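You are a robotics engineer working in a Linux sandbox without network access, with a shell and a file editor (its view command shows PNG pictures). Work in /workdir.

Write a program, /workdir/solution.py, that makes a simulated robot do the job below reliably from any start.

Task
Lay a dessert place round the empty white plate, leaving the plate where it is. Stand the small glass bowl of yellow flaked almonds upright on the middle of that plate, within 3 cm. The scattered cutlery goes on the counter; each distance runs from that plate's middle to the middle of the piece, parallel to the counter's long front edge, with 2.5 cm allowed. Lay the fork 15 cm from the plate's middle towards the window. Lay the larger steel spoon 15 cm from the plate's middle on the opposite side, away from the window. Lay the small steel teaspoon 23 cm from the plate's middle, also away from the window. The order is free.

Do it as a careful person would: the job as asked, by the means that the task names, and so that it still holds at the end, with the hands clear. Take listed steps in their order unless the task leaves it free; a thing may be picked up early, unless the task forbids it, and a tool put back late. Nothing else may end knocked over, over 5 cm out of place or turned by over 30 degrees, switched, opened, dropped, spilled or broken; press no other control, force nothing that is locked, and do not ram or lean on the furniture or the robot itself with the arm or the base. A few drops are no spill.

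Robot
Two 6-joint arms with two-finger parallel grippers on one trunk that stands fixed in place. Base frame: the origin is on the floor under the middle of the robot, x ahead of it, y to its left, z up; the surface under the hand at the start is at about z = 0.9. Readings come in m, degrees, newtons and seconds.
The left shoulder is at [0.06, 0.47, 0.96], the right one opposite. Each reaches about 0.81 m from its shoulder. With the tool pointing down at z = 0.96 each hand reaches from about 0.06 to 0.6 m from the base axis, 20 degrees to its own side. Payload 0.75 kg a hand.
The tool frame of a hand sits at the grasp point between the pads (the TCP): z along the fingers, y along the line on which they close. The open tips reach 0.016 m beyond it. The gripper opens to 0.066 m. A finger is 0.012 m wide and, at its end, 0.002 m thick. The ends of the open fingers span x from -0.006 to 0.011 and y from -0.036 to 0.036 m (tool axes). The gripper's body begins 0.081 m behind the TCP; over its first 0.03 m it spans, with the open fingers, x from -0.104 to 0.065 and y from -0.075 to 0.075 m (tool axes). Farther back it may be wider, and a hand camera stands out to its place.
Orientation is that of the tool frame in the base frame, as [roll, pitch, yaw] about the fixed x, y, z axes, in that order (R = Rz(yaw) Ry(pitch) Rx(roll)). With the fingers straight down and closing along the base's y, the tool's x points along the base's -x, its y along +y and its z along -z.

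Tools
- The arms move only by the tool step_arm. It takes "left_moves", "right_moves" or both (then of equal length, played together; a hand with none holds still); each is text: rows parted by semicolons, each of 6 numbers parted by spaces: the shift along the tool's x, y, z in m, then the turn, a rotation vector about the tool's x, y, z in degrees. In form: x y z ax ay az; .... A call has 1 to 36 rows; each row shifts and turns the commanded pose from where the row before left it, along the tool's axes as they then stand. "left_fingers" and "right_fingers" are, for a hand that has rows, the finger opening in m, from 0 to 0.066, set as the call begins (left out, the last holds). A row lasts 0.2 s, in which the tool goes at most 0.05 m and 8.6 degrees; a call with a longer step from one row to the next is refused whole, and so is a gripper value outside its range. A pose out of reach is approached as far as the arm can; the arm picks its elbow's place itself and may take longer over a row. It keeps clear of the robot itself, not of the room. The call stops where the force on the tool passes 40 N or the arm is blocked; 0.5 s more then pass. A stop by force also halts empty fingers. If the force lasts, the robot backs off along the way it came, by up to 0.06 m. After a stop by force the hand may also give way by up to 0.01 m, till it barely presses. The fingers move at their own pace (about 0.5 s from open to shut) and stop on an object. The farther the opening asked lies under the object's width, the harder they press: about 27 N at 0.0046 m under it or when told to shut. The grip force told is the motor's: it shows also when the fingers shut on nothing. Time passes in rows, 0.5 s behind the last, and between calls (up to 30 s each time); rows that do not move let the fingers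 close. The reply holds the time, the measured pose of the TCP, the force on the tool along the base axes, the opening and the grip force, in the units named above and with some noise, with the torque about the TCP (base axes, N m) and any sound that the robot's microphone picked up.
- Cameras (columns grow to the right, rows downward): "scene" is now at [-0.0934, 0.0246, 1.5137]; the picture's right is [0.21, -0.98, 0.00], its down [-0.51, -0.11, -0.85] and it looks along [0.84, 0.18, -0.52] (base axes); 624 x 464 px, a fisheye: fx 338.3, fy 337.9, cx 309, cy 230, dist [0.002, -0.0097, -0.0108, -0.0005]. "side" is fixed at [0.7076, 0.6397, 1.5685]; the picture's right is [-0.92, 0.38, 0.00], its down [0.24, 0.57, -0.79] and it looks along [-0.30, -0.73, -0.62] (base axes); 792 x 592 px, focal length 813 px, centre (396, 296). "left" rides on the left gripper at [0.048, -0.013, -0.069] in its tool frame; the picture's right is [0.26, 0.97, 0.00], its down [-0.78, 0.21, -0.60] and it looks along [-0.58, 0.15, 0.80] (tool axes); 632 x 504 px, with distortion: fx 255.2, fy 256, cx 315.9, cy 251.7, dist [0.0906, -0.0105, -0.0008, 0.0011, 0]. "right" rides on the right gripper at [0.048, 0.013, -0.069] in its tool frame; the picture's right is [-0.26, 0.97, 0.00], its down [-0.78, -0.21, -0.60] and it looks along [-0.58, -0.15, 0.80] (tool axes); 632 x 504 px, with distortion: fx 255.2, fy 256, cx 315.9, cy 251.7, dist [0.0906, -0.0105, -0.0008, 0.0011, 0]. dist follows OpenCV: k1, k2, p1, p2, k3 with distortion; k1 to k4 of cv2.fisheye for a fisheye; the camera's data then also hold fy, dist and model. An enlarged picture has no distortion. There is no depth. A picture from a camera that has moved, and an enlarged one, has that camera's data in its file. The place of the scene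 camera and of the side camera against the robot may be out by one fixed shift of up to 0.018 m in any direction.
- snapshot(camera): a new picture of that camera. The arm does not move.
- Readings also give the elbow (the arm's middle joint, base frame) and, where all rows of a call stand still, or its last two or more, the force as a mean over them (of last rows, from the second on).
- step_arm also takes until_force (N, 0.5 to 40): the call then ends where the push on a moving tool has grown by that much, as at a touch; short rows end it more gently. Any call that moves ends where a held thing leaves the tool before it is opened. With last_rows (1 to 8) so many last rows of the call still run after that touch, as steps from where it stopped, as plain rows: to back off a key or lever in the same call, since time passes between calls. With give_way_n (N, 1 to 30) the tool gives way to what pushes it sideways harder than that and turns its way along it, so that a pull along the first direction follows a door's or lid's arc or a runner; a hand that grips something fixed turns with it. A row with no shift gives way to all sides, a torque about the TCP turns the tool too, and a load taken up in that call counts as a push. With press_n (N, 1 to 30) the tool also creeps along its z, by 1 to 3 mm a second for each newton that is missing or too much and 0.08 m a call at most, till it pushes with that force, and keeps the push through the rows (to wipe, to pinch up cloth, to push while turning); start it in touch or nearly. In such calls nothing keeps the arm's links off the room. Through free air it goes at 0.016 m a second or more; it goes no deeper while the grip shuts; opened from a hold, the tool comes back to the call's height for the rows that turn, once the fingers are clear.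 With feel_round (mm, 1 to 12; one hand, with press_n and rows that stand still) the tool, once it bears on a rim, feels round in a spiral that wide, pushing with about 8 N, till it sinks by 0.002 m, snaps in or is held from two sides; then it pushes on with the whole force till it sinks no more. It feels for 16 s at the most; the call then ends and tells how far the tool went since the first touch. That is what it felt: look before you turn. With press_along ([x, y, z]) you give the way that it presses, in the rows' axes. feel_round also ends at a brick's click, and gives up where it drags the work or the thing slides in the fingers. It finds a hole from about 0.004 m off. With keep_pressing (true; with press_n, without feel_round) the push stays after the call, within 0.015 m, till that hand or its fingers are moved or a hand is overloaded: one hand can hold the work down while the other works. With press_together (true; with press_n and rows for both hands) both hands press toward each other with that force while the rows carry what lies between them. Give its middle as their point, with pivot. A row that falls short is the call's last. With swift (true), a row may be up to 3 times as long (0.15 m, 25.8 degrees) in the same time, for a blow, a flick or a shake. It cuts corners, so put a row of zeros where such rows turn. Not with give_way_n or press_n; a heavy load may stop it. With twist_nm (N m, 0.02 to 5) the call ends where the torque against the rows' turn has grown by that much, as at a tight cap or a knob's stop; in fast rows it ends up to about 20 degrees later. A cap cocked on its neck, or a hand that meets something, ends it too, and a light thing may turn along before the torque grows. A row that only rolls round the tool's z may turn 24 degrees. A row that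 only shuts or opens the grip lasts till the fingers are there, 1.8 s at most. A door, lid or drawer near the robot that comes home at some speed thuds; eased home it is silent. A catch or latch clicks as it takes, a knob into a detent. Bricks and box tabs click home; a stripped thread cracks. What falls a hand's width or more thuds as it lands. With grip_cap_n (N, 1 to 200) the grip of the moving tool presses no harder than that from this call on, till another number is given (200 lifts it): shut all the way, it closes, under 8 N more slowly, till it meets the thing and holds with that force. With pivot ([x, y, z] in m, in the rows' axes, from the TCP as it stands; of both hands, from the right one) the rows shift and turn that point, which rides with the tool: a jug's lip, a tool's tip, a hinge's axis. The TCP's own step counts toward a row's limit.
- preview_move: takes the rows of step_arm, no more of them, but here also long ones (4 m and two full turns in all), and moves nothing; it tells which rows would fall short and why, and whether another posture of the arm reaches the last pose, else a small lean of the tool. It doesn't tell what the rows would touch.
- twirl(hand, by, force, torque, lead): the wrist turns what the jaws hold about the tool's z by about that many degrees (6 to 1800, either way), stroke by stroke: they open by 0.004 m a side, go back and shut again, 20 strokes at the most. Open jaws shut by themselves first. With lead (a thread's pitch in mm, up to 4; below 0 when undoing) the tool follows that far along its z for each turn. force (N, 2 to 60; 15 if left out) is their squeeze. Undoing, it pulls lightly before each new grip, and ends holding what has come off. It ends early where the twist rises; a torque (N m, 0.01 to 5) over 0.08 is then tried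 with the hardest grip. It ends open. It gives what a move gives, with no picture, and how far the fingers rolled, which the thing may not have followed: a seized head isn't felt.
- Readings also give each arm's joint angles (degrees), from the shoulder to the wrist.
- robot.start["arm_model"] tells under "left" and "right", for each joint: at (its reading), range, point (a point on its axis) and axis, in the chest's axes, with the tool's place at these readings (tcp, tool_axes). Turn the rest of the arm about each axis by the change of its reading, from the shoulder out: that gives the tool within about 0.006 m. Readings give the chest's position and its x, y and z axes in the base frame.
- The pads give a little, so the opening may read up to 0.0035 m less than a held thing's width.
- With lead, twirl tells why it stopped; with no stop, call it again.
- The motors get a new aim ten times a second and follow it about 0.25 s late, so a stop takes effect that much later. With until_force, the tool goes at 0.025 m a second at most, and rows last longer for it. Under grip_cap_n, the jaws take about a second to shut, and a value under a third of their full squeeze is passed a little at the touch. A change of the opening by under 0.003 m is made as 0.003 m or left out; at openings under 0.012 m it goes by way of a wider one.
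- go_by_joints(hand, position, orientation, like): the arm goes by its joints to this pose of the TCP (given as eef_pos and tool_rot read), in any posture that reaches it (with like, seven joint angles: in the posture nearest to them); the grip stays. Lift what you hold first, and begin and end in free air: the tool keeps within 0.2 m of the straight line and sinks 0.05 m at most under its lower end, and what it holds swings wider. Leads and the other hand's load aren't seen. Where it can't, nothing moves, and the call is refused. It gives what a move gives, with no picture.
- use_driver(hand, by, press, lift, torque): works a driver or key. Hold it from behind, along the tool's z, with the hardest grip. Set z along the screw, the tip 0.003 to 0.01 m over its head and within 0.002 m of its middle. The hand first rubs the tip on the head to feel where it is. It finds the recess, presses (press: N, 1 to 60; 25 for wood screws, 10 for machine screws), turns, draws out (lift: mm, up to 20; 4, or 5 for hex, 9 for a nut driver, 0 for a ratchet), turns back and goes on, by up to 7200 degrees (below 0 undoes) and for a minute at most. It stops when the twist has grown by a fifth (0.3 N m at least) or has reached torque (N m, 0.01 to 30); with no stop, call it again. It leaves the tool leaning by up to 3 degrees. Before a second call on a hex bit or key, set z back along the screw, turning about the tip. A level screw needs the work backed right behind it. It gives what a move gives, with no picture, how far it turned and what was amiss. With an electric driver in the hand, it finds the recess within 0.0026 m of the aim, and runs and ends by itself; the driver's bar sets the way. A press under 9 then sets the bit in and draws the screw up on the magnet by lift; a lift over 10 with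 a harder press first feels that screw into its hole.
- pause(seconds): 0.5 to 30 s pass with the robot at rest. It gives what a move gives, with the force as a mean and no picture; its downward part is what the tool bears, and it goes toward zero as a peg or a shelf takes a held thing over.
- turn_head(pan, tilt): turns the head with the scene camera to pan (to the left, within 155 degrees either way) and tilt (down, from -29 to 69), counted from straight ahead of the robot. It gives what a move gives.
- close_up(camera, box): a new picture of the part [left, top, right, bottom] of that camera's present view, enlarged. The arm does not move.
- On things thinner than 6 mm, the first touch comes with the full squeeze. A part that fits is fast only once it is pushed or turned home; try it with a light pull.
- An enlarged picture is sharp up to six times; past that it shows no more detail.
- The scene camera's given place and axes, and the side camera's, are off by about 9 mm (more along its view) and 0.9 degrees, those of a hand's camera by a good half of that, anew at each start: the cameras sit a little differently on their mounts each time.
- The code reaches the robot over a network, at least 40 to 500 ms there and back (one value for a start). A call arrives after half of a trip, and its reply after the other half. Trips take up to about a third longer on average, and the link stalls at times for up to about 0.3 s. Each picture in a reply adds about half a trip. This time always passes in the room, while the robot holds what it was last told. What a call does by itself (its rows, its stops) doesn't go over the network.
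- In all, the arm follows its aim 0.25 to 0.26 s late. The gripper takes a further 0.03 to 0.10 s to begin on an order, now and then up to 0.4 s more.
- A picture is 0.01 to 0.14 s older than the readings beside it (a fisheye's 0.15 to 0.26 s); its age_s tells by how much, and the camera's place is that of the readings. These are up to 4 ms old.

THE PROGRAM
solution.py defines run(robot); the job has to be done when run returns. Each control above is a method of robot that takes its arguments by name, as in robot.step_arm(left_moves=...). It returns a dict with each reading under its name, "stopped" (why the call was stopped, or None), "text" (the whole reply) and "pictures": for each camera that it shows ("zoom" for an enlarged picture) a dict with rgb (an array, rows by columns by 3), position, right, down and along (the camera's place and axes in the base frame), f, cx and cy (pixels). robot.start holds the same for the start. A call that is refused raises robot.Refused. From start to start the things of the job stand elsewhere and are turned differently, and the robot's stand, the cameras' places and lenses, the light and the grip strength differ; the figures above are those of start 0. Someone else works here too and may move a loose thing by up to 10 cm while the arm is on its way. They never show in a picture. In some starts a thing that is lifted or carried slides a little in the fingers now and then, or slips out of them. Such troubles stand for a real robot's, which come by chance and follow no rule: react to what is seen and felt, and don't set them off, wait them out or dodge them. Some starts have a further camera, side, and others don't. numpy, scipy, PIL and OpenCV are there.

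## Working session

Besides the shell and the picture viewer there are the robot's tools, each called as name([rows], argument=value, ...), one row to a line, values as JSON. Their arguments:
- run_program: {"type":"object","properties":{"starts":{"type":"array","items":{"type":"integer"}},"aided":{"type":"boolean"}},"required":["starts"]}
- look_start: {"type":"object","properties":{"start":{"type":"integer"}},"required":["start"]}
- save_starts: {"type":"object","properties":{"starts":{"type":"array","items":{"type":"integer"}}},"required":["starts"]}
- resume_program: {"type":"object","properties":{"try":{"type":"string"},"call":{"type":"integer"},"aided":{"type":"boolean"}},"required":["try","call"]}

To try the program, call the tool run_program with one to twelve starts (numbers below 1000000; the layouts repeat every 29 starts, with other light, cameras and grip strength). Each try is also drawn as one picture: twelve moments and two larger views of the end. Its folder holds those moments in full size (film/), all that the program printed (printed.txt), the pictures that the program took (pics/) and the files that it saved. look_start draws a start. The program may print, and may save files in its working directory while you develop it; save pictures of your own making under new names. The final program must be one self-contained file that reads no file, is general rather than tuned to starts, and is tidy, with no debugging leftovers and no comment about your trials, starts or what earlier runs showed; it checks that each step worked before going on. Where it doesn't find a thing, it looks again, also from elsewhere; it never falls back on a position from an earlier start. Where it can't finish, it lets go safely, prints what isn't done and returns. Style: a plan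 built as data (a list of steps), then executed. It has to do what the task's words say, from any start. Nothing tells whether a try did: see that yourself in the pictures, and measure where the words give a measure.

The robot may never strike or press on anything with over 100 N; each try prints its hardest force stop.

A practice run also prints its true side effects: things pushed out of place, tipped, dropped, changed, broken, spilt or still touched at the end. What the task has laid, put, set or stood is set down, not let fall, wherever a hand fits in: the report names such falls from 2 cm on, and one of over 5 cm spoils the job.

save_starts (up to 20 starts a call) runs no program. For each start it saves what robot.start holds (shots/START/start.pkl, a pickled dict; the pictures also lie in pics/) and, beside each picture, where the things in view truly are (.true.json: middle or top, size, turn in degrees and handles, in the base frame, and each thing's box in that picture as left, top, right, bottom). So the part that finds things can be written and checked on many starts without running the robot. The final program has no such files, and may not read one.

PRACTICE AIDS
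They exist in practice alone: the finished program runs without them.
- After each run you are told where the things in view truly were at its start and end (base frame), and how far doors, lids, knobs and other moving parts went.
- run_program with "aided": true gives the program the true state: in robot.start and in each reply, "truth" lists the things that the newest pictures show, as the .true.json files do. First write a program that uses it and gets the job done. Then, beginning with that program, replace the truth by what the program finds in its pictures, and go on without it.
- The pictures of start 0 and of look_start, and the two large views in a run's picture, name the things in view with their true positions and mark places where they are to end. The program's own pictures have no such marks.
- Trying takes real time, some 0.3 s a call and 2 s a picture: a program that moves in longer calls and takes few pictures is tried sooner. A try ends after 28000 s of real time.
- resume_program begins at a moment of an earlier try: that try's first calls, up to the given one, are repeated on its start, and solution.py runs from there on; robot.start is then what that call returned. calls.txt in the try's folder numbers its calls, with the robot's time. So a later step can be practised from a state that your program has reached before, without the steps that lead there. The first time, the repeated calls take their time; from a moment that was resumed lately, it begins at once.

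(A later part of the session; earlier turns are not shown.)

```bash
cd /workdir; sed -n 420,840p solution.py
```

```text
        field = cv2.remap(self.field, np.ascontiguousarray(at[..., ::-1]), None, cv2.INTER_LINEAR)
        double = np.float32(2 * np.arctan2(*(b - a).T[::-1]))
        return field[..., 0] * np.cos(double) + field[..., 1] * np.sin(double)

    def front_edge(self):
        """A pose on the counter's front edge with y along it: the innermost of the long straight lines."""
        line = np.outer(spread(0.42, 0.004), [0, 1, 0])
        depths, yaws = np.arange(0.16, 0.45, 0.001), spread(0.2, 0.002)
        fits = []
        for yaw in yaws:
            pose = lying((0, 0), yaw)
            points = placed(pose, line)
            each = self.agreement(points[:-1], points[1:], np.outer(depths, pose[:3, 0]))
            fits.append(np.median([stretch.mean(1) for stretch in np.array_split(each, 7, axis=1)], axis=0))
        best = np.argmax((np.maximum(fits, 0) ** 3).sum(1))
        if fits[best].max() < 0.25:
            return None
        return lying((0, 0), yaws[best]) @ frame((depths[fits[best] > 0.3 * fits[best].max()].max(), 0, 0))

    def bars(self, allowed):
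        """Poses of narrow straight strips of edges, which may be handles."""
        cell = 4 * self.cell
        field = shrink(self.field * allowed[..., None], 4)
        x, y = np.meshgrid(spread(0.044, cell), spread(0.044, cell), indexing="ij")
        best, best_yaw = np.zeros((2, *field.shape[:2]))
        for yaw in np.radians(np.arange(0, 180, 3)):
            along, across = x * math.cos(yaw) + y * math.sin(yaw), y * math.cos(yaw) - x * math.sin(yaw)
            strip = (np.abs(along) < 0.045) * np.clip((0.006 - np.abs(across)) / cell, 0, 1)
            fit = correlate(field @ np.float32([math.cos(2 * yaw), math.sin(2 * yaw)]), strip / strip.sum())
            best, best_yaw = np.maximum(fit, best), np.where(fit > best, yaw, best_yaw)
        return [lying(self.place(4 * np.array(at) + 1.5), best_yaw[at]) for at in peaks(best, 15, 0.1, 50)]

    def fit_piece(self, piece, pose, slide, side, swing, step):
        """The best fit of a piece's outline near a pose. Each part of it that is in view has to agree."""
        shifts = placed(turn("z", yaw_of(pose)),
                        np.array([(x, y, 0) for x in spread(slide, 1.5 * step) for y in spread(side, step)]))
        at = np.float32(self.cells(placed(pose, piece.starts)))[None, :, ::-1]
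        in_view = piece.parts * cv2.remap(np.uint8(self.seen), at.copy(), None, cv2.INTER_NEAREST).T
        in_view = in_view[:, in_view.sum(0) > 0.4 * piece.parts.sum(0)]
        if in_view.shape[1] < self.fewest_parts:
            return Sighting(0, pose)
        fits = []
        for angle in spread(swing, step / (0.4 * piece.length)):
            turned = frame(pose[:3, 3]) @ turn("z", angle) @ frame(rotation=pose[:3, :3])
            each = self.agreement(placed(turned, piece.starts), placed(turned, piece.ends), shifts)
            scores = np.exp(np.log(np.maximum(each @ in_view / in_view.sum(0), 0) + 0.03).mean(1))
            fits.append(Sighting(scores.max(), shifted(turned, shifts[scores.argmax()])))
        return best_of(fits)

    def settle_piece(self, name, pose):
        """The exact fit from a rough one. Another way of lying is taken only where it fits clearly better."""
        face_up, face_down = OUTLINES[name]
        rock = math.asin(pose[2, 1])
        ways = [(face_up, rock), (face_down, 0.0), *((face_up, other) for other in ROCKS[name] if abs(other - rock) > 0.1)]
        fits = []
        for piece, angle in ways:
            near = self.fit_piece(piece, pose @ face_up.roll(angle - rock), 0.03, 0.005, 0.07, 0.001)
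            fits.append(self.fit_piece(piece, near.pose, 0.0015, 0.001, 0.015, 0.0004))
        return best_of(fits) if best_of(fits).score > 1.08 * fits[0].score else fits[0]

    def piece_on_bar(self, piece, bar):
        """A rough fit of a piece whose arched handle shows as this bar, either way round."""
        eye, fits = self.view.position, []
        marks = np.array([-0.4 * piece.length, piece.neck - 0.1 * piece.length])
        nearer = 1 - piece.height_at(marks) / (eye[2] - COUNTER_Z)
        for way in (1, -1):
            shown = bar[:3, 3] + np.outer(marks - marks.mean(), way * bar[:3, 0])
            near, far = eye + (shown - eye) * nearer[:, None]
            pose = lying((near + far) / 2, math.atan2(*(far - near)[1::-1])) @ frame((-marks.mean(), 0, 0))
            fits.append(self.fit_piece(piece, pose, 0.045, 0.006, 0.11, 0.002))
        return best_of(fits)

    def candidates(self, name, bars):
        """The possible fits of a piece on these bars."""
        rough = (best_of(self.piece_on_bar(piece, bar) for piece in OUTLINES[name]) for bar in bars)
        fits = (self.settle_piece(name, fit.pose) for fit in sorted(rough, key=lambda fit: -fit.score)[:10])
        return [fit for fit in fits if fit.score > FAINT_PIECE_FIT]

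    def rings(self, radius, least):
        """Circles of about this radius on the chart's level, as (score, middle)."""
        cell, field, best = 2 * self.cell, shrink(self.field, 2), 0
        x, y = np.meshgrid(*[spread(round(1.1 * radius, 3), cell)] * 2, indexing="ij")
        double = 2 * np.arctan2(y, x)
        for size in radius * np.linspace(0.97, 1.03, 7):
            ring = np.clip(1.2 - np.abs(np.hypot(x, y) - size) / cell, 0, 1)
            fit = correlate(field[..., 0], ring * np.cos(double)) + correlate(field[..., 1], ring * np.sin(double))
            best = np.maximum(best, fit / -float(ring.sum()))
        return [(best[at], self.place(2 * np.array(at) + 0.5)) for at in peaks(best, 21, least, 12)]


def disc_colours(view, middle, inner, outer):
    """Hue (0 to 180), saturation and value (0 to 255) of a flat ring."""
    radius, angle = np.meshgrid(np.linspace(inner, outer, 12), np.radians(np.arange(0, 360, 4)))
    points = middle + np.dstack([radius * np.cos(angle), radius * np.sin(angle), 0 * radius])
    return np.moveaxis(cv2.cvtColor(view.colours(points), cv2.COLOR_RGB2HSV), -1, 0)


def almond_share(view, foot):
    hue, saturation, value = disc_colours(view, foot + ALMONDS_LEVEL * UP, 0, ALMONDS_RADIUS)
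    return np.mean((hue > 14) & (hue < 38) & (saturation > 70) & (value > 50))


def find_plate(view, box):
    """A round rim of the plate's size with plain white inside it."""
    found = []
    for score, middle in Edges(view, box, COUNTER_Z + PLATE_RIM).rings(PLATE_RADIUS, PLATE_FIT):
        _, saturation, value = disc_colours(view, middle, 0.065, 0.092)
        plain = np.abs(np.diff(np.log(value + 12.0), axis=0)) < 0.06
        white = np.mean(plain & ((saturation < 100) & (value > 0.5 * np.percentile(value, 80)))[1:])
        if white > 0.5:
            found.append(Sighting(score * white, lying(middle)))
    return best_of(found)


def find_bowl(view, box, foot_z, least=BOWL_FIT):
    """A round rim of the bowl's size with yellow under it, for a bowl that stands on the level foot_z."""
    found = []
    for score, middle in Edges(view, box, foot_z + BOWL_RIM).rings(BOWL_RADIUS, least):
        pose = lying(middle, z=foot_z)
        if almond_share(view, pose[:3, 3]) > 0.5:
            found.append(Sighting(score, pose))
    return best_of(found)


def find_cutlery(edges, front, known):
    """The fits of the pieces that are not yet known, chosen to explain the most outline and none of it twice."""
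    bars = edges.bars(edges.behind(front, 0.002) & (edges.x < FARTHEST_PIECE))
    missing, taken = [name for name in PIECES if name not in known], [known[name] for name in PIECES if name in known]
    best, most = {}, 0
    for choice in itertools.product(*([None, *edges.candidates(name, bars)] for name in missing)):
        fits = {name: fit for name, fit in zip(missing, choice) if fit}
        explained = sum(fit.score * PIECES[name].length for name, fit in fits.items())
        pairs = itertools.combinations(taken + [fit.pose for fit in fits.values()], 2)
        if explained > most and not any(same_outline(*pair) for pair in pairs):
            best, most = fits, explained
    return best


def same_outline(a, b):
    along, across, _ = np.abs((np.linalg.inv(a) @ b)[:3, 3])
    return along < 0.1 and across < 0.015 and abs(a[:3, 0] @ b[:3, 0]) > 0.95


def find_things(view, box, front, known, least=PIECE_FIT):
    """`known` (poses by name) together with the things that this view adds to it."""
    found = dict(known)
    if "plate" not in found and (plate := find_plate(view, box)):
        found["plate"] = plate.pose
    if "bowl" not in found:
        bowl = find_bowl(view, box, COUNTER_Z)
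        if "plate" in found and (not bowl or apart(bowl.pose, found["plate"]) < PLATE_RADIUS):
            bowl = find_bowl(view, box_round(found["plate"][:3, 3], 0.16), COUNTER_Z + PLATE_WELL)
        if bowl:
            found["bowl"] = bowl.pose
    if not found.keys() >= PIECES.keys():
        pieces = find_cutlery(Edges(view, box), front, found)
        found.update({name: fit.pose for name, fit in pieces.items() if fit.score > least})
    return found


def find_near(view, name, pose):
    """The pose of a thing if the view shows it close to `pose`, or None. Of cutlery, the handle is enough."""
    box = box_round(pose[:3, 3], 0.14)
    if name == "bowl":
        bowl = find_bowl(view, box, pose[2, 3], CLOSE_RING_FIT)
        found = lying(bowl.pose[:2, 3], yaw_of(pose), pose[2, 3]) if bowl else None
    else:
        edges = Edges(view, box, fewest_parts=4)
        fit = edges.settle_piece(name, edges.fit_piece(PIECES[name], pose, 0.021, 0.016, 0.2, 0.0015).pose)
        found = fit.pose if fit.score > CLOSE_PIECE_FIT else None
    return found if found is not None and apart(found, pose) < 0.025 else None


# ---------------------------------------------------------------- the arms

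OPEN = 0.066
FINGERS_DOWN = turn("y", math.pi)
TOUCH_FORCE = 11.5
GENTLE_SQUEEZE, FULL_SQUEEZE = 12, 200
# How far the wrist stays short of a straight arm, where the joints' friction reads as a large force.
STRETCH_EASY, STRETCH_PLANNED, STRETCH_MOST = 0.075, 0.018, 0.008
PARKED = {"left": frame((0.28, 0.44, 1.16)) @ turn("z", math.radians(-35)) @ FINGERS_DOWN,
          "right": frame((0.28, -0.47, 1.16)) @ turn("z", math.radians(25)) @ FINGERS_DOWN}


class Arm:
    """One arm: its reach, its commanded pose (`aim`) and the error of its readings as last seen."""

    def __init__(self, robot, side):
        self.robot, self.side, self.reading = robot, side, robot.start
        model = robot.start["arm_model"][side]
        shoulder, elbow, wrist = (np.array(model["point"][joint]) for joint in (1, 3, 5))
        self.shoulder = shoulder + robot.start["chest position"]
        self.upper, self.fore, self.hand = (np.linalg.norm(link) for link in
                                            (elbow - shoulder, wrist - elbow, model["tcp"] - wrist))
        self.aim = self.read_pose()
        self.shift_error, self.turn_error = np.zeros(3), np.eye(3)
        self.mount = Sighting(FINGERS_FIT, frame())

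    def read_pose(self):
        rotation = Rotation.from_euler("xyz", self.reading[f"{self.side}_tool_rot"], degrees=True)
        return frame(self.reading[f"{self.side}_eef_pos"], rotation.as_matrix())

    def pose(self):
        read = self.read_pose()
        return frame(read[:3, 3] + self.shift_error, self.turn_error @ read[:3, :3])

    def opening(self):
        return self.reading[f"{self.side}_gripper_width"]

    def holds_something(self):
        return 0.0004 < self.opening() < 0.016

    def wrist(self, poses):
        return poses[..., :3, 3] - self.hand * poses[..., :3, 2] - self.shoulder

    def strain(self, poses):
        """The cost of holding each pose: it grows as the arm straightens, and is infinite out of range."""
        wrist = self.wrist(poses)
        distance = np.linalg.norm(wrist, axis=-1)
        sideways = unit(np.cross(UP, wrist))
        droop = np.arccos(np.clip((self.fore ** 2 + distance ** 2 - self.upper ** 2) / (2 * self.fore * distance), -1, 1))
        forearm = np.cos(droop)[..., None] * unit(wrist) + np.sin(droop)[..., None] * np.cross(sideways, unit(wrist))
        bend = np.degrees(np.arccos(np.sum(forearm * poses[..., :3, 2], -1)))
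        hinge = unit(np.cross(forearm, poses[..., :3, 2]))
        roll = np.degrees(np.arccos(np.clip(np.sum(hinge * poses[..., :3, 1], -1), -1, 1)))
        slack = self.upper + self.fore - distance
        possible = (slack > STRETCH_PLANNED) & (distance > 0.2) & (bend > 25) & (bend < 118) & (roll < 150)
        return np.where(possible, (np.maximum(0.055 - slack, 0) / 0.019) ** 3 + (roll / 200) ** 2, np.inf)

    def within_reach(self, pose):
        """The pose, leant a little and then drawn in if the wrist would be out of reach."""
        most = self.upper + self.fore - STRETCH_MOST
        for _ in range(12):
            wrist = self.wrist(pose)
            if np.linalg.norm(wrist) <= most:
                return pose
            lean = from_rotvec(math.radians(0.5) * unit(np.cross(pose[:3, 2], wrist)))
            pose = frame(pose[:3, 3], lean @ pose[:3, :3])
        wrist = self.wrist(pose)
        excess = np.linalg.norm(wrist[:2]) - math.sqrt(most ** 2 - wrist[2] ** 2)
        return shifted(pose, -max(excess, 0) * unit(wrist * [1, 1, 0]))

    def between(self, start, end, shares):
        """Poses on the straight way from start to end, rolling the way round that the wrist allows."""
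        ends = []
        for pose in (start, end):
            lean = unit(np.cross(-UP, pose[:3, 2])) * math.acos(np.clip(-pose[2, 2], -1, 1))
            heading = math.atan2(*(pose[:3, 3] - self.shoulder)[1::-1])
            yaw = yaw_of(from_rotvec(-lean) @ pose[:3, :3] @ FINGERS_DOWN[:3, :3])
            ends.append(np.array([*pose[:3, 3], *lean, heading + wrapped(yaw - heading)]))
        mixes = ends[0] + np.outer(shares, ends[1] - ends[0])
        return [frame(mix[:3], from_rotvec(mix[3:6])) @ turn("z", mix[6]) @ FINGERS_DOWN for mix in mixes]

    def way(self, start, end, pace):
        """Waypoints about `pace` apart, closer at both ends for a gentle start and stop."""
        way = self.between(start, end, np.linspace(0, 1, 9))
        angle = sum(np.linalg.norm(to_rotvec(a[:3, :3].T @ b[:3, :3])) for a, b in zip(way, way[1:]))
        count = max(math.ceil(np.linalg.norm(end[:3, 3] - start[:3, 3]) / pace), math.ceil(math.degrees(angle) / 4.5), 2)
        shares = np.arange(1, count + 1) / count
        return self.between(start, end, shares * shares * (3 - 2 * shares))

    def command(self, aims, fingers=None, **grip):
        """Play commanded poses, one a row; a stop on the way is a setback."""
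        if fingers is not None:
            grip[f"{self.side}_fingers"] = fingers
        for first in range(0, len(aims), 36):
            batch = [self.aim, *aims[first:first + 36]]
            steps = [np.linalg.inv(a) @ b for a, b in zip(batch, batch[1:])]
            rows = [[*step[:3, 3], *np.degrees(to_rotvec(step[:3, :3]))] for step in steps]
            moves = "; ".join(" ".join(f"{value:.5f}" for value in row) for row in rows)
            try:
                self.reading = self.robot.step_arm(**{f"{self.side}_moves": moves}, **grip)
            except self.robot.Refused as refusal:
                raise Setback(f"a move of the {self.side} arm was refused: {refusal}") from refusal
            self.aim = batch[-1]
            if self.reading["stopped"]:
                self.aim = self.read_pose()
                raise Setback(f"the {self.side} arm stopped: {self.reading['stopped']}")

    def follow(self, way, fingers=None):
        """Take the true hand along waypoints: the aim keeps its present offset from it."""
        now = self.pose()
        shift, rotation = self.aim[:3, 3] - now[:3, 3], now[:3, :3].T @ self.aim[:3, :3]
        self.command([self.within_reach(frame(pose[:3, 3] + shift, pose[:3, :3] @ rotation)) for pose in way], fingers)

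    def go(self, target, pace=0.028, fingers=None):
        self.follow(self.way(self.pose(), target, pace), fingers)

    def settle(self, target, tolerance):
        """Go to a nearby target, and again while the joints' friction leaves the hand short of it."""
        for _ in range(4):
            if np.linalg.norm(self.pose()[:3, 3] - target[:3, 3]) > tolerance:
                self.go(target, 0.008)

    def nudge(self, shift, lean=np.zeros(3)):
        count = max(math.ceil(np.linalg.norm(shift) / 0.012), 1)
        position, rotation = self.aim[:3, 3], self.aim[:3, :3]
        self.command([self.within_reach(frame(position + share * shift, from_rotvec(share * lean) @ rotation))
                      for share in np.arange(1, count + 1) / count])

    def grip(self, squeeze):
        self.command([self.aim] * 6, 0.0, grip_cap_n=squeeze)

    def release(self, opening):
        self.command([self.aim] * 3, opening, grip_cap_n=FULL_SQUEEZE)

    def rise(self, height):
        """Go up by a height, making up for what friction swallows. A long arm swings up from the shoulder."""
        goal, outward = self.pose()[2, 3] + height, (self.aim[:3, 3] - self.shoulder) * [1, 1, 0]
        is_long = np.linalg.norm(self.wrist(self.aim)) > self.upper + self.fore - STRETCH_EASY
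        swing = is_long * np.cross(outward, UP) / (outward @ outward)
        for _ in range(3):
            missing = goal - self.pose()[2, 3]
            if missing > 0.004:
                self.nudge(missing * UP, missing * swing)

    def sink_to_touch(self, lowest):
        """Go down towards the point `lowest` in small steps till the hand stalls against a force, then ease off.

        Gives the height at which it touched, or None.
        """
        step, drag, force = 0.003, 0.0, 0.0
        for _ in range(30):
            ahead = lowest - self.pose()[:3, 3]
            if ahead[2] > 0:
                break
            self.nudge(np.append(np.clip(0.5 * ahead[:2], -0.0015, 0.0015) * (force < 0.7 * TOUCH_FORCE), -step))
            sunk, force = lowest[2] - ahead[2] - self.pose()[2, 3], self.reading[f"{self.side}_ft_force"][2]
            if sunk > 0.8 * step:
                drag = force
            elif sunk < 0.45 * step and force > max(TOUCH_FORCE, drag + 3):
                self.nudge(0.005 * UP)
                return self.pose()[2, 3]
        return None

    def snapshot(self):
        """A picture from the hand, set right for the way in which its camera sits on the mount."""
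        view, tool = View.of(self.robot.snapshot(camera=self.side)["pictures"][self.side]), self.read_pose()
        if self.mount.score < 0.93 and self.opening() > OPEN - 0.002:
            own = replace(view, position=placed(np.linalg.inv(tool), view.position), axes=view.axes @ tool[:3, :3])
            self.mount = best_of([self.mount, find_mount(own, self.opening())])
        return replace(view, position=view.position + tool[:3, :3] @ self.mount.pose[:3, 3])

    def look(self, survey, bowl=None):
        """The hand's picture at its true pose, which the counter shows wherever no glass bends the view."""
        view = self.snapshot()
        lever = self.read_pose()[:3, 3] - view.position
        change = np.append(self.shift_error + lever - self.turn_error @ lever, to_rotvec(self.turn_error))
        clear = view if bowl is None else replace(view, rgb=view.moved(change).without(placed(bowl, BOWL_BODY)).rgb)
        if fix := locate(clear, survey, change) or locate(clear, survey):
            change = fix[0]
            self.turn_error = from_rotvec(change[3:])
            self.shift_error = change[:3] + self.turn_error @ lever - lever
        return view.moved(change)

    def park(self):
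        self.shift_error, self.turn_error = np.zeros(3), np.eye(3)
        parked, now = PARKED[self.side], self.pose()
        if np.abs(now - parked).max() < 0.04 and np.linalg.norm(now[:3, 3] - parked[:3, 3]) < 0.025:
            return
        if now[2, 3] < SAFE_Z - 0.02:
            self.rise(SAFE_Z - now[2, 3])
        self.go(parked, fingers=OPEN)


# ---------------------------------------------------------------- planning

SAFE_Z = COUNTER_Z + 0.14
CLUTTER_TOP = COUNTER_Z + 0.09
MOST_ASKEW = math.radians(20)
GRIP_SPOTS = (0.07, 0.16)       # how far behind its middle a piece may be pinched, as a share of its length
EASY = 2.0       # the cost of a transfer that needs no search for a better way
RELAY_SPOTS = [(x, y) for x in np.arange(0.34, 0.63, 0.035) for y in spread(0.21, 0.035)]


@dataclass
class Holds:
    """Poses of the tool in a thing's own frame: taken by any of the first, it can be laid by any of the second."""
    taking: np.ndarray
    laying: np.ndarray
    opening: float
    cost: float
    taking_costs: np.ndarray | float = 0.0
    laying_costs: np.ndarray | float = 0.0


@dataclass
class Transfer:
    """One step of the plan. `grasp` and `release` are the tool's poses in the thing's own frame."""
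    thing: str
    arm: Arm
    opening: float
    source: np.ndarray
    grasp: np.ndarray
    goal: np.ndarray
    release: np.ndarray
    cost: float


def cutlery_holds(piece):
    """Pinches on the handle's edges. From taking to laying, the hand only rolls about the piece's length."""
    rolls = np.radians([0, 7, -7, 14, -14, 21, -21])
    pitches = np.radians([0, 10, 18, 25, 31, 36, -10, -20, -30])
    for opening, back, pitch, flip in itertools.product((0.034, 0.021), GRIP_SPOTS, pitches, (0, 1)):
        along = -back * piece.length
        hold = turn("y", -pitch) @ turn("z", flip * math.pi) @ FINGERS_DOWN
        tip = placed(hold, FINGER_OUTLINE[1:3])
        lowest = tip[:, 2].min()
        rise = lowest + piece.height_at(along) - tip[:, 2].mean()
        hold = shifted(hold, (along - tip[:, 0].mean() + rise * math.tan(pitch), 0, -lowest))
        poses = np.array([piece.roll(roll, along) @ hold for roll in rolls])
        cost = 100 * (0.034 - opening) + 8 * (back - GRIP_SPOTS[0]) + 2 * pitch ** 2 + 0.6 * flip
        yield Holds(poses, poses, opening, cost, 40 * rolls ** 2, 12 * rolls ** 2)


def bowl_holds():
    """Pinches on the wall. From taking to laying, only the place round the rim differs."""
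    round_the_rim = np.array([turn("z", azimuth) for azimuth in np.radians(np.arange(0, 360, 10))])
    leans = np.radians([0, 12, -12, 24, -24, 34, -34, 42, -42, 49, -49])
    for lean, tip, flip in itertools.product(leans, np.radians([0, 5, 10]), (0, 1)):
```

```bash
cd /workdir; sed -n 840,1250p solution.py
```

```text
    for lean, tip, flip in itertools.product(leans, np.radians([0, 5, 10]), (0, 1)):
        hold = (frame((0, BOWL_RADIUS - 0.003, BOWL_RIM - 0.005)) @ turn("x", -BOWL_FLARE - tip)
                @ turn("y", lean) @ turn("z", flip * math.pi) @ FINGERS_DOWN @ frame((-0.003, 0, 0)))
        # The pinch swings the bowl till its wall lies flat on the pads, so its foot lands farther from the hand.
        swung = shifted(hold, (0.014 * math.sin(lean), 0.06 * tip, 0))
        yield Holds(round_the_rim @ hold, round_the_rim @ swung, 0.04, 2.4 * math.tan(lean) ** 2 + 20 * tip ** 2)


HOLDS = {"bowl": list(bowl_holds()), **{name: list(cutlery_holds(piece)) for name, piece in PIECES.items()}}


@cache
def hand_points(opening):
    """Points on the fingers, the camera and the gripper's body, in the tool frame."""
    fingers = [(x * depth, side * (opening / 2 + bulk), z) for side in (1, -1) for x in (1, -1)
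               for depth, bulk, z in ((0.004, 0.002, TIP_REACH), (0.008, 0.01, -0.005), (0.013, 0.02, -0.03),
                                      (0.02, 0.035, -0.06))]
    camera = [(x, y, -0.06) for x in (0.035, 0.06) for y in (-0.025, 0.025)]
    body = [(x, y, z) for x in (-0.104, -0.05, 0.01, 0.065) for y in (-0.075, -0.025, 0.025, 0.075)
            for z in (-0.081, -0.111)]
    return np.array(fingers), np.array(camera + body)


def posts(name, pose):
    """A thing as upright cylinders: rows of (x, y, radius, top)."""
    if name in PIECES:
        piece = PIECES[name]
        along = np.linspace(-0.47, 0.47, 14) * piece.length
        middles = placed(pose, np.outer(along, [1, 0, 0]))
        radii = np.interp(along, piece.along, piece.half_width) + 0.002
        return np.column_stack([middles[:, :2], radii, middles[:, 2] + piece.height_at(along) + 0.002])
    radius, height = (PLATE_RADIUS, PLATE_RIM) if name == "plate" else (BOWL_RADIUS, BOWL_RIM)
    return np.array([[*pose[:2, 3], radius, pose[2, 3] + height + 0.001]])


def posts_without(places, *names):
    return np.vstack([posts(name, pose) for name, pose in places.items() if name not in names])


def gaps(points, obstacles):
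    """The level distance of each point (rows) from each cylinder (columns)."""
    return np.linalg.norm(points[:, None, :2] - obstacles[:, :2], axis=-1) - obstacles[:, 2]


def hand_fits(tool, opening, obstacles):
    fingers, body = (placed(tool, points) for points in hand_points(opening))
    return body[:, 2].min() > COUNTER_Z + 0.012 and all(
        np.maximum(gaps(points, obstacles), points[:, 2:] - obstacles[:, 3]).min() > margin
        for points, margin in ((fingers, 0.003), (body, 0.012)))


def on_plate(pose):
    return pose[2, 3] > COUNTER_Z + PLATE_WELL / 2


def room_for(name, pose, places, margin):
    """Whether a thing would lie clear of the others at this pose. The bowl may stand on the plate."""
    own = posts(name, pose)
    others = posts_without(places, name, *(["plate"] if on_plate(pose) else []))
    return (gaps(own, others) - own[:, 2:3]).min() > margin


def goals_for(places, front):
    """Where each thing belongs; the cutlery lies square to the front edge, handles to the front."""
    plate = lying(places["plate"][:2, 3], yaw_of(front))
    return {name: plate @ frame((0, distance, PLATE_WELL if name == "bowl" else 0)) for name, distance in SETTING.items()}


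def misplaced(places, front, share):
    """The things that are not seen within this share of their allowance."""
    goals = goals_for(places, front)
    return [name for name in SETTING if name not in places or apart(places[name], goals[name]) > share * ALLOWED[name]]


class Clutter(Chart):
    """Where the survey shows the sharp outlines of things that have no part in the job."""

    def __init__(self, survey, front, places):
        for name, pose in places.items():
            survey = survey.without(np.vstack([circle(radius, z) + (x, y, 0) for x, y, radius, top in posts(name, pose)
                                               for z in (COUNTER_Z, top)]))
        super().__init__(survey, SURVEY_BOX, 0.001)
        dx, dy = (cv2.Sobel(blur(self.shade, 0.7), -1, *order) for order in ((0, 1), (1, 0)))
        clear_view = cv2.erode(np.uint8(self.seen), np.ones((19, 19))) > 0
        on_counter = clear_view & self.behind(front, 0.025)
        usual = np.median(blur(dx * dx + dy * dy, 4)[on_counter])
        outlines = on_counter & (np.hypot(blur(dx * dx - dy * dy, 4), blur(2 * dx * dy, 4)) > 2.9 * usual)
        self.distance = self.cell * cv2.distanceTransform(np.uint8(~outlines), cv2.DIST_L2, 3)

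    def crowding(self, tools, opening):
        """How closely the hand comes to clutter at each of these poses, from 0 to 1."""
        points = np.vstack(hand_points(opening)) @ tools[:, :3, :3].transpose(0, 2, 1) + tools[:, None, :3, 3]
        cells = np.clip((points[..., :2] - self.low) / self.cell, 0, np.subtract(self.distance.shape, 1)).astype(int)
        near = np.clip(1 - self.distance[cells[..., 0], cells[..., 1]] / 0.04, 0, 1)
        return (near * np.clip((CLUTTER_TOP - points[..., 2]) / 0.03, 0, 1)).max(1)


class Planner:
    """Builds the list of transfers, following in `places` where the things will lie on the way."""

    def __init__(self, arms, front, places, clutter, failures):
        self.arms, self.clutter, self.failures = arms, clutter, failures
        self.places, self.goals = dict(places), goals_for(places, front)
        askew = [name for name in PIECES
                 if name in places and abs(wrapped(yaw_of(places[name]) - yaw_of(front))) > MOST_ASKEW]
        waiting = [name for name in places if name in misplaced(places, front, 0.8) + askew]
        in_the_way = [other for other in PIECES if other in places and not all(
            room_for(name, self.goals[name], {other: places[other]}, 0.008) for name in waiting if name != other)]
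        self.waiting = [name for name in SETTING if name in waiting + in_the_way]

    def distrust(self, name, tools):
        """How often the thing has failed to be moved by a hand turned like each of these poses."""
        return sum(np.sum(tools[:, :3, :3] * (failed.source @ failed.grasp)[:3, :3], axis=(1, 2)) > 2.98
                   for failed in self.failures if failed.thing == name)

    def transfer(self, name, source, goal):
        """The easiest way for one arm to take a thing from source to goal, or None."""
        obstacles, best = posts_without(self.places, name), None
        for holds, arm in itertools.product(HOLDS[name], self.arms):
            to_beat = best.cost - holds.cost if best else np.inf
            if to_beat <= 0:
                continue
            ends = source @ holds.taking, goal @ holds.laying
            costs = [arm.strain(ends[0]) + holds.taking_costs + 0.3 * self.distrust(name, ends[0]),
                     arm.strain(ends[1]) + holds.laying_costs]
            if costs[0].min() + costs[1].min() >= to_beat:
                continue
            costs = [cost + 8 * self.clutter.crowding(tools, holds.opening) for cost, tools in zip(costs, ends)]
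            grasp, release = (next((k for k in np.argsort(cost) if cost[k] < to_beat
                                    and hand_fits(tools[k], holds.opening, obstacles)), None)
                              for cost, tools in zip(costs, ends))
            if grasp is not None and release is not None and costs[0][grasp] + costs[1][release] < to_beat:
                best = Transfer(name, arm, holds.opening, source, holds.taking[grasp], goal, holds.laying[release],
                                holds.cost + costs[0][grasp] + costs[1][release])
        return best

    def off_the_goals(self, name, pose):
        return room_for(name, pose, {**self.goals, "plate": self.places["plate"]}, 0.015)

    def first_legs(self, name):
        """Transfers to the free places, within reach of both arms, where a thing can wait on its way."""
        for spot, yaw in itertools.product(RELAY_SPOTS, np.radians([0] if name == "bowl" else [0, 60, -60])):
            pose = lying(spot, yaw)
            if room_for(name, pose, self.places, 0.025) and self.off_the_goals(name, pose):
                if leg := self.transfer(name, self.places[name], pose):
                    yield leg

    def route(self, name):
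        """The transfers that bring a thing to its goal: one, or two by way of a free place."""
        if not room_for(name, self.goals[name], self.places, 0.008):
            return None
        direct = self.transfer(name, self.places[name], self.goals[name])
        if direct and direct.cost < EASY:
            return [direct]
        routes = [[direct], *([leg, self.transfer(name, leg.goal, self.goals[name])] for leg in self.first_legs(name))]
        return min(filter(all, routes), default=None,
                   key=lambda route: sum(1 + leg.cost + 3 * apart(leg.source, leg.goal) for leg in route))

    def next_route(self):
        """The first route that is easy, or else the easiest."""
        routes = {}
        for route in filter(None, map(self.route, self.waiting)):
            routes[max(leg.cost for leg in route)] = route
            if min(routes) < EASY:
                break
        return routes[min(routes)] if routes else None

    def plan(self):
        """The transfers that finish the job, as far as it can be done, in an order that finds each goal free."""
        plan = []
        while route := self.next_route():
            plan += route
            self.waiting.remove(route[-1].thing)
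            self.places[route[-1].thing] = route[-1].goal
        if plan:
            return plan
        asides = (leg for name in self.waiting if not self.off_the_goals(name, self.places[name])
                  for leg in self.first_legs(name))
        return sorted(asides, key=lambda leg: leg.cost)[:1]


# ---------------------------------------------------------------- doing it

HEAD_POSES = [{"pan": -5, "tilt": 44}, {"pan": 4, "tilt": 48}, {"pan": -11, "tilt": 49}]
MOST_PLANS = 12       # from one pose of the head
# Squares of the head's view that cover the counter, as (right, down) slopes of their middles.
TILES = [(u, 0.19) for u in spread(0.72, 0.36)] + [(u, -0.16) for u in (-0.54, -0.18, 0.18, 0.54)]
TILE_HALF = 0.19
# Places from which the hands search the counter for what the head does not find.
LOOKOUTS = {"left": [(0.24, 0.3), (0.44, 0.3), (0.44, 0.06), (0.24, 0.06)],
            "right": [(0.24, -0.44), (0.48, -0.44), (0.48, -0.19), (0.24, -0.19)]}
LOOKOUT_Z = COUNTER_Z + 0.17
CARRY_HEIGHT, CARRY_CLEARANCE = 0.026, 0.015
ON_EDGE = 0.003       # a handle that leaves the fingers less open than this is held by its faces


def lifts_along(way, name, hold, obstacles):
    """How much each waypoint has to be raised for the hand and the thing in it to pass over the obstacles."""
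    own = posts(name, np.eye(4))
    points = np.vstack([placed(np.linalg.inv(hold), own[:, :3] * [1, 1, 0]), *hand_points(0.01)])
    widths = np.pad(own[:, 2:3], ((0, len(points) - len(own)), (0, 0)))
    lifts = []
    for pose in way:
        at = placed(pose, points)
        near = gaps(at, obstacles) < widths + 0.02
        lifts.append(np.max(near * (obstacles[:, 3] + CARRY_CLEARANCE - at[:, 2:]), initial=0))
    return ndimage.uniform_filter1d(ndimage.maximum_filter1d(lifts, 7), 3)


class Waiter:
    """Keeps what is known of the counter and carries the plan out."""

    def __init__(self, robot):
        self.robot = robot
        self.arms = [Arm(robot, side) for side in PARKED]
        self.survey = self.head_error = self.front = None
        self.places, self.failures = {}, []

    def tile(self, middle):
        """An enlarged, undistorted square of the head camera's view."""
        fisheye = self.robot.start["pictures"]["scene"]
        outline = middle + TILE_HALF * np.array([(u, v) for u in (-1, 0, 1) for v in (-1, 0, 1)])
        lens = np.array([[fisheye["f"], 0, fisheye["cx"]], [0, fisheye["fy"], fisheye["cy"]], [0, 0, 1]])
        grid = cv2.fisheye.distortPoints(outline[None], lens, np.array(fisheye["dist"], float)).reshape(3, 3, 2)
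        box = grid[0, :, 0].max(), grid[:, 0, 1].max(), grid[2, :, 0].min(), grid[:, 2, 1].min()
        return View.of(self.robot.close_up(camera="scene", box=[round(side) for side in box])["pictures"]["zoom"])

    def photograph(self):
        for arm in self.arms:
            arm.park()
        return stitch([self.tile(middle) for middle in TILES])

    def find_counter(self):
        """Take a first survey, set the head camera's pose right and find the counter's front edge."""
        survey = self.photograph()
        self.head_error = head_error(survey, [arm.snapshot() for arm in self.arms])
        self.survey = survey.moved(self.head_error)
        self.front = Edges(self.survey, SURVEY_BOX).front_edge()
        if self.front is not None:
            self.find_places()

    def survey_again(self):
        self.survey = self.photograph().moved(self.head_error)
        self.find_places()

    def find_places(self):
        """Find the things in the survey; the hands look from close by for any that it does not show clearly."""
        self.places = find_things(self.survey, SURVEY_BOX, self.front, {})
        for arm in self.arms:
            for spot in LOOKOUTS[arm.side]:
                if len(self.places) < len(THINGS):
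                    arm.go(lying(spot, z=LOOKOUT_Z) @ FINGERS_DOWN)
                    box = box_round(np.add(spot, (0.08, 0)), 0.28)
                    self.places = find_things(arm.look(self.survey), box, self.front, self.places)
            arm.park()
        self.places = find_things(self.survey, SURVEY_BOX, self.front, self.places, FAINT_PIECE_FIT)

    def plate_shift(self):
        """How far the plate has moved since the survey, if the head sees enough of its rim."""
        middle = self.places["plate"][:3, 3]
        view = self.tile((self.survey.pixels(middle) - self.survey.centre) / self.survey.focal).moved(self.head_error)
        rings = Edges(view, box_round(middle, 0.24), COUNTER_Z + PLATE_RIM).rings(PLATE_RADIUS, 0.3)
        return (rings[0][1] - middle) * [1, 1, 0] if rings else np.zeros(3)

    def close_in(self, step):
        """Bring the open fingers towards the thing along their own axis, watching it. Gives its pose."""
        arm, name, source = step.arm, step.thing, step.source
        back = -(source @ step.grasp)[:3, 2]
        hover = shifted(source @ step.grasp, 0.16 * back)
        arm.go(shifted(hover, max(SAFE_Z - hover[2, 3], 0) * UP), fingers=OPEN)
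        arm.look(self.survey, self.places.get("bowl"))
        last = 0.04 * back if name == "bowl" else 0.035 * UP
        for offset, opening in ((0.1 * back, OPEN), (0.065 * back, OPEN), (last, step.opening)):
            arm.go(shifted(source @ step.grasp, offset), 0.012, opening)
            source = find_near(arm.look(self.survey, self.places.get("bowl")), name, source)
            if source is None:
                raise Setback(f"the {name} is not where it was")
        return source

    def take(self, step):
        """Grip the thing. Gives the tool's pose at the grip, and its error from the planned hold."""
        arm, name = step.arm, step.thing
        tool = self.close_in(step) @ step.grasp
        if name == "bowl":
            arm.go(shifted(tool, -0.014 * tool[:3, 2]), 0.008)
            arm.settle(tool, 0.004)
            if np.linalg.norm(arm.pose()[:3, 3] - tool[:3, 3]) > 0.011:
                raise Setback(f"the {arm.side} hand does not get down to the bowl's wall")
        else:
            arm.settle(shifted(tool, 0.014 * UP), 0.006)
            touch = arm.sink_to_touch(tool[:3, 3] - 0.018 * UP)
            if touch is None or touch > tool[2, 3] + 0.018:
                raise Setback(f"the {arm.side} hand does not feel the counter beside the {name}")
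        arm.grip(GENTLE_SQUEEZE if name == "bowl" else FULL_SQUEEZE)
        if not arm.holds_something():
            raise Setback(f"the fingers missed the {name}")
        if name in PIECES and arm.opening() < ON_EDGE:
            raise Setback(f"the {name} has rolled on to its edge in the fingers")
        # The pinch draws the thing sideways to the fingers, so only the rest of the error remains.
        error = tool[:3, :3].T @ (arm.pose()[:3, 3] - tool[:3, 3]) * [1, 0, 1]
        return arm.pose(), frame(error)

    def carry(self, step, hold, tool):
        """Carry the thing low to above `tool`, round tall things, in short calls that keep the height."""
        arm, obstacles = step.arm, posts_without(self.places, step.thing)
        start, end = arm.pose(), shifted(tool, CARRY_HEIGHT * UP)
        ways = [arm.way(start, end, 0.012)]
        for detour in (0.12, 0.2):
            corner = shifted(end, -detour * self.front[:3, 0])
            ways.append(arm.way(start, corner, 0.012) + arm.way(corner, end, 0.012))
        way, lifts = min(((way, lifts_along(way, step.thing, hold, obstacles)) for way in ways),
                         key=lambda route: route[1].max() + 0.0005 * len(route[0]))
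        way = [shifted(pose, lift * UP) for pose, lift in zip(way, lifts)]
        arm.rise(lifts[0])
        for first in range(0, len(way), 2):
            arm.follow(way[first:first + 2])
            if not arm.holds_something():
                raise Setback(f"the {step.thing} slipped from the fingers")

    def put(self, step, hold, tool):
        """Lower the thing until it rests."""
        arm = step.arm
        arm.look(self.survey, arm.pose() @ np.linalg.inv(hold) if step.thing == "bowl" else self.places.get("bowl"))
        arm.settle(shifted(tool, max(arm.pose()[2, 3] - tool[2, 3], 0.02) * UP), 0.006)
        arm.sink_to_touch(tool[:3, 3] - 0.005 * UP)

    def let_go(self, step):
        step.arm.release(step.opening)
        step.arm.rise(0.045)

    def put_back(self, step, hold, taken_at):
        """Return a thing that is still in the fingers to where it was taken, or at least lower it."""
        if step.arm.holds_something():
            with suppress(Setback):
                self.carry(step, hold, taken_at)
        if step.arm.holds_something():
            step.arm.sink_to_touch(np.append(step.arm.pose()[:2, 3], taken_at[2, 3] - 0.005))

    def transfer(self, step):
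        arm = step.arm
        try:
            taken_at, error = self.take(step)
            hold = step.release @ error
            try:
                arm.rise(CARRY_HEIGHT + (0.006 if step.thing == "bowl" else 0))
                self.carry(step, hold, step.goal @ hold)
                goal = shifted(step.goal, self.plate_shift()) if on_plate(step.goal) else step.goal
                if apart(goal, step.goal) > 0.02:
                    raise Setback("the plate has moved")
                self.put(step, hold, goal @ hold)
            except Setback:
                self.put_back(step, hold, taken_at)
                raise
        finally:
            self.let_go(step)

    def execute(self, plan):
        """Carry the steps out, each checked by a new survey."""
        for step in plan:
            print(f"{step.thing}: {step.arm.side} hand, to x {step.goal[0, 3]:.3f}, y {step.goal[1, 3]:.3f}")
            expected = {**self.places, step.thing: step.goal}
            try:
                self.transfer(step)
            except Setback:
                self.failures.append(step)
                raise
            self.survey_again()
            if any(name not in self.places or apart(self.places[name], pose) > 0.012 for name, pose in expected.items()):
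                return

    def build_plan(self):
        if "plate" not in self.places:
            return []
        clutter = Clutter(self.survey, self.front, self.places)
        return Planner(self.arms, self.front, self.places, clutter, self.failures).plan()

    def lay_place(self, head):
        """Plan and work with the head in this pose, and plan anew whenever the counter is not as expected."""
        self.robot.turn_head(**head)
        self.front, self.places, look = None, {}, self.find_counter
        for _ in range(MOST_PLANS):
            try:
                if look:
                    look()
                look = None
                plan = self.build_plan()
                if not plan:
                    return
                self.execute(plan)
            except Setback as setback:
                print(f"setback: {setback}")
                look = self.find_counter if self.front is None else self.survey_again
        if look:
            with suppress(Setback):
                look()

    def undone(self):
        return misplaced(self.places, self.front, 1.0) if "plate" in self.places else list(SETTING)


def run(robot):
    waiter = Waiter(robot)
    for head in HEAD_POSES:
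        try:
            waiter.lay_place(head)
        except robot.Refused as refusal:
            print(f"refused: {refusal}")
        if not waiter.undone():
            print("done: the place is laid")
            return
    print(f"not done, as not seen in place: {', '.join(waiter.undone())}")
```

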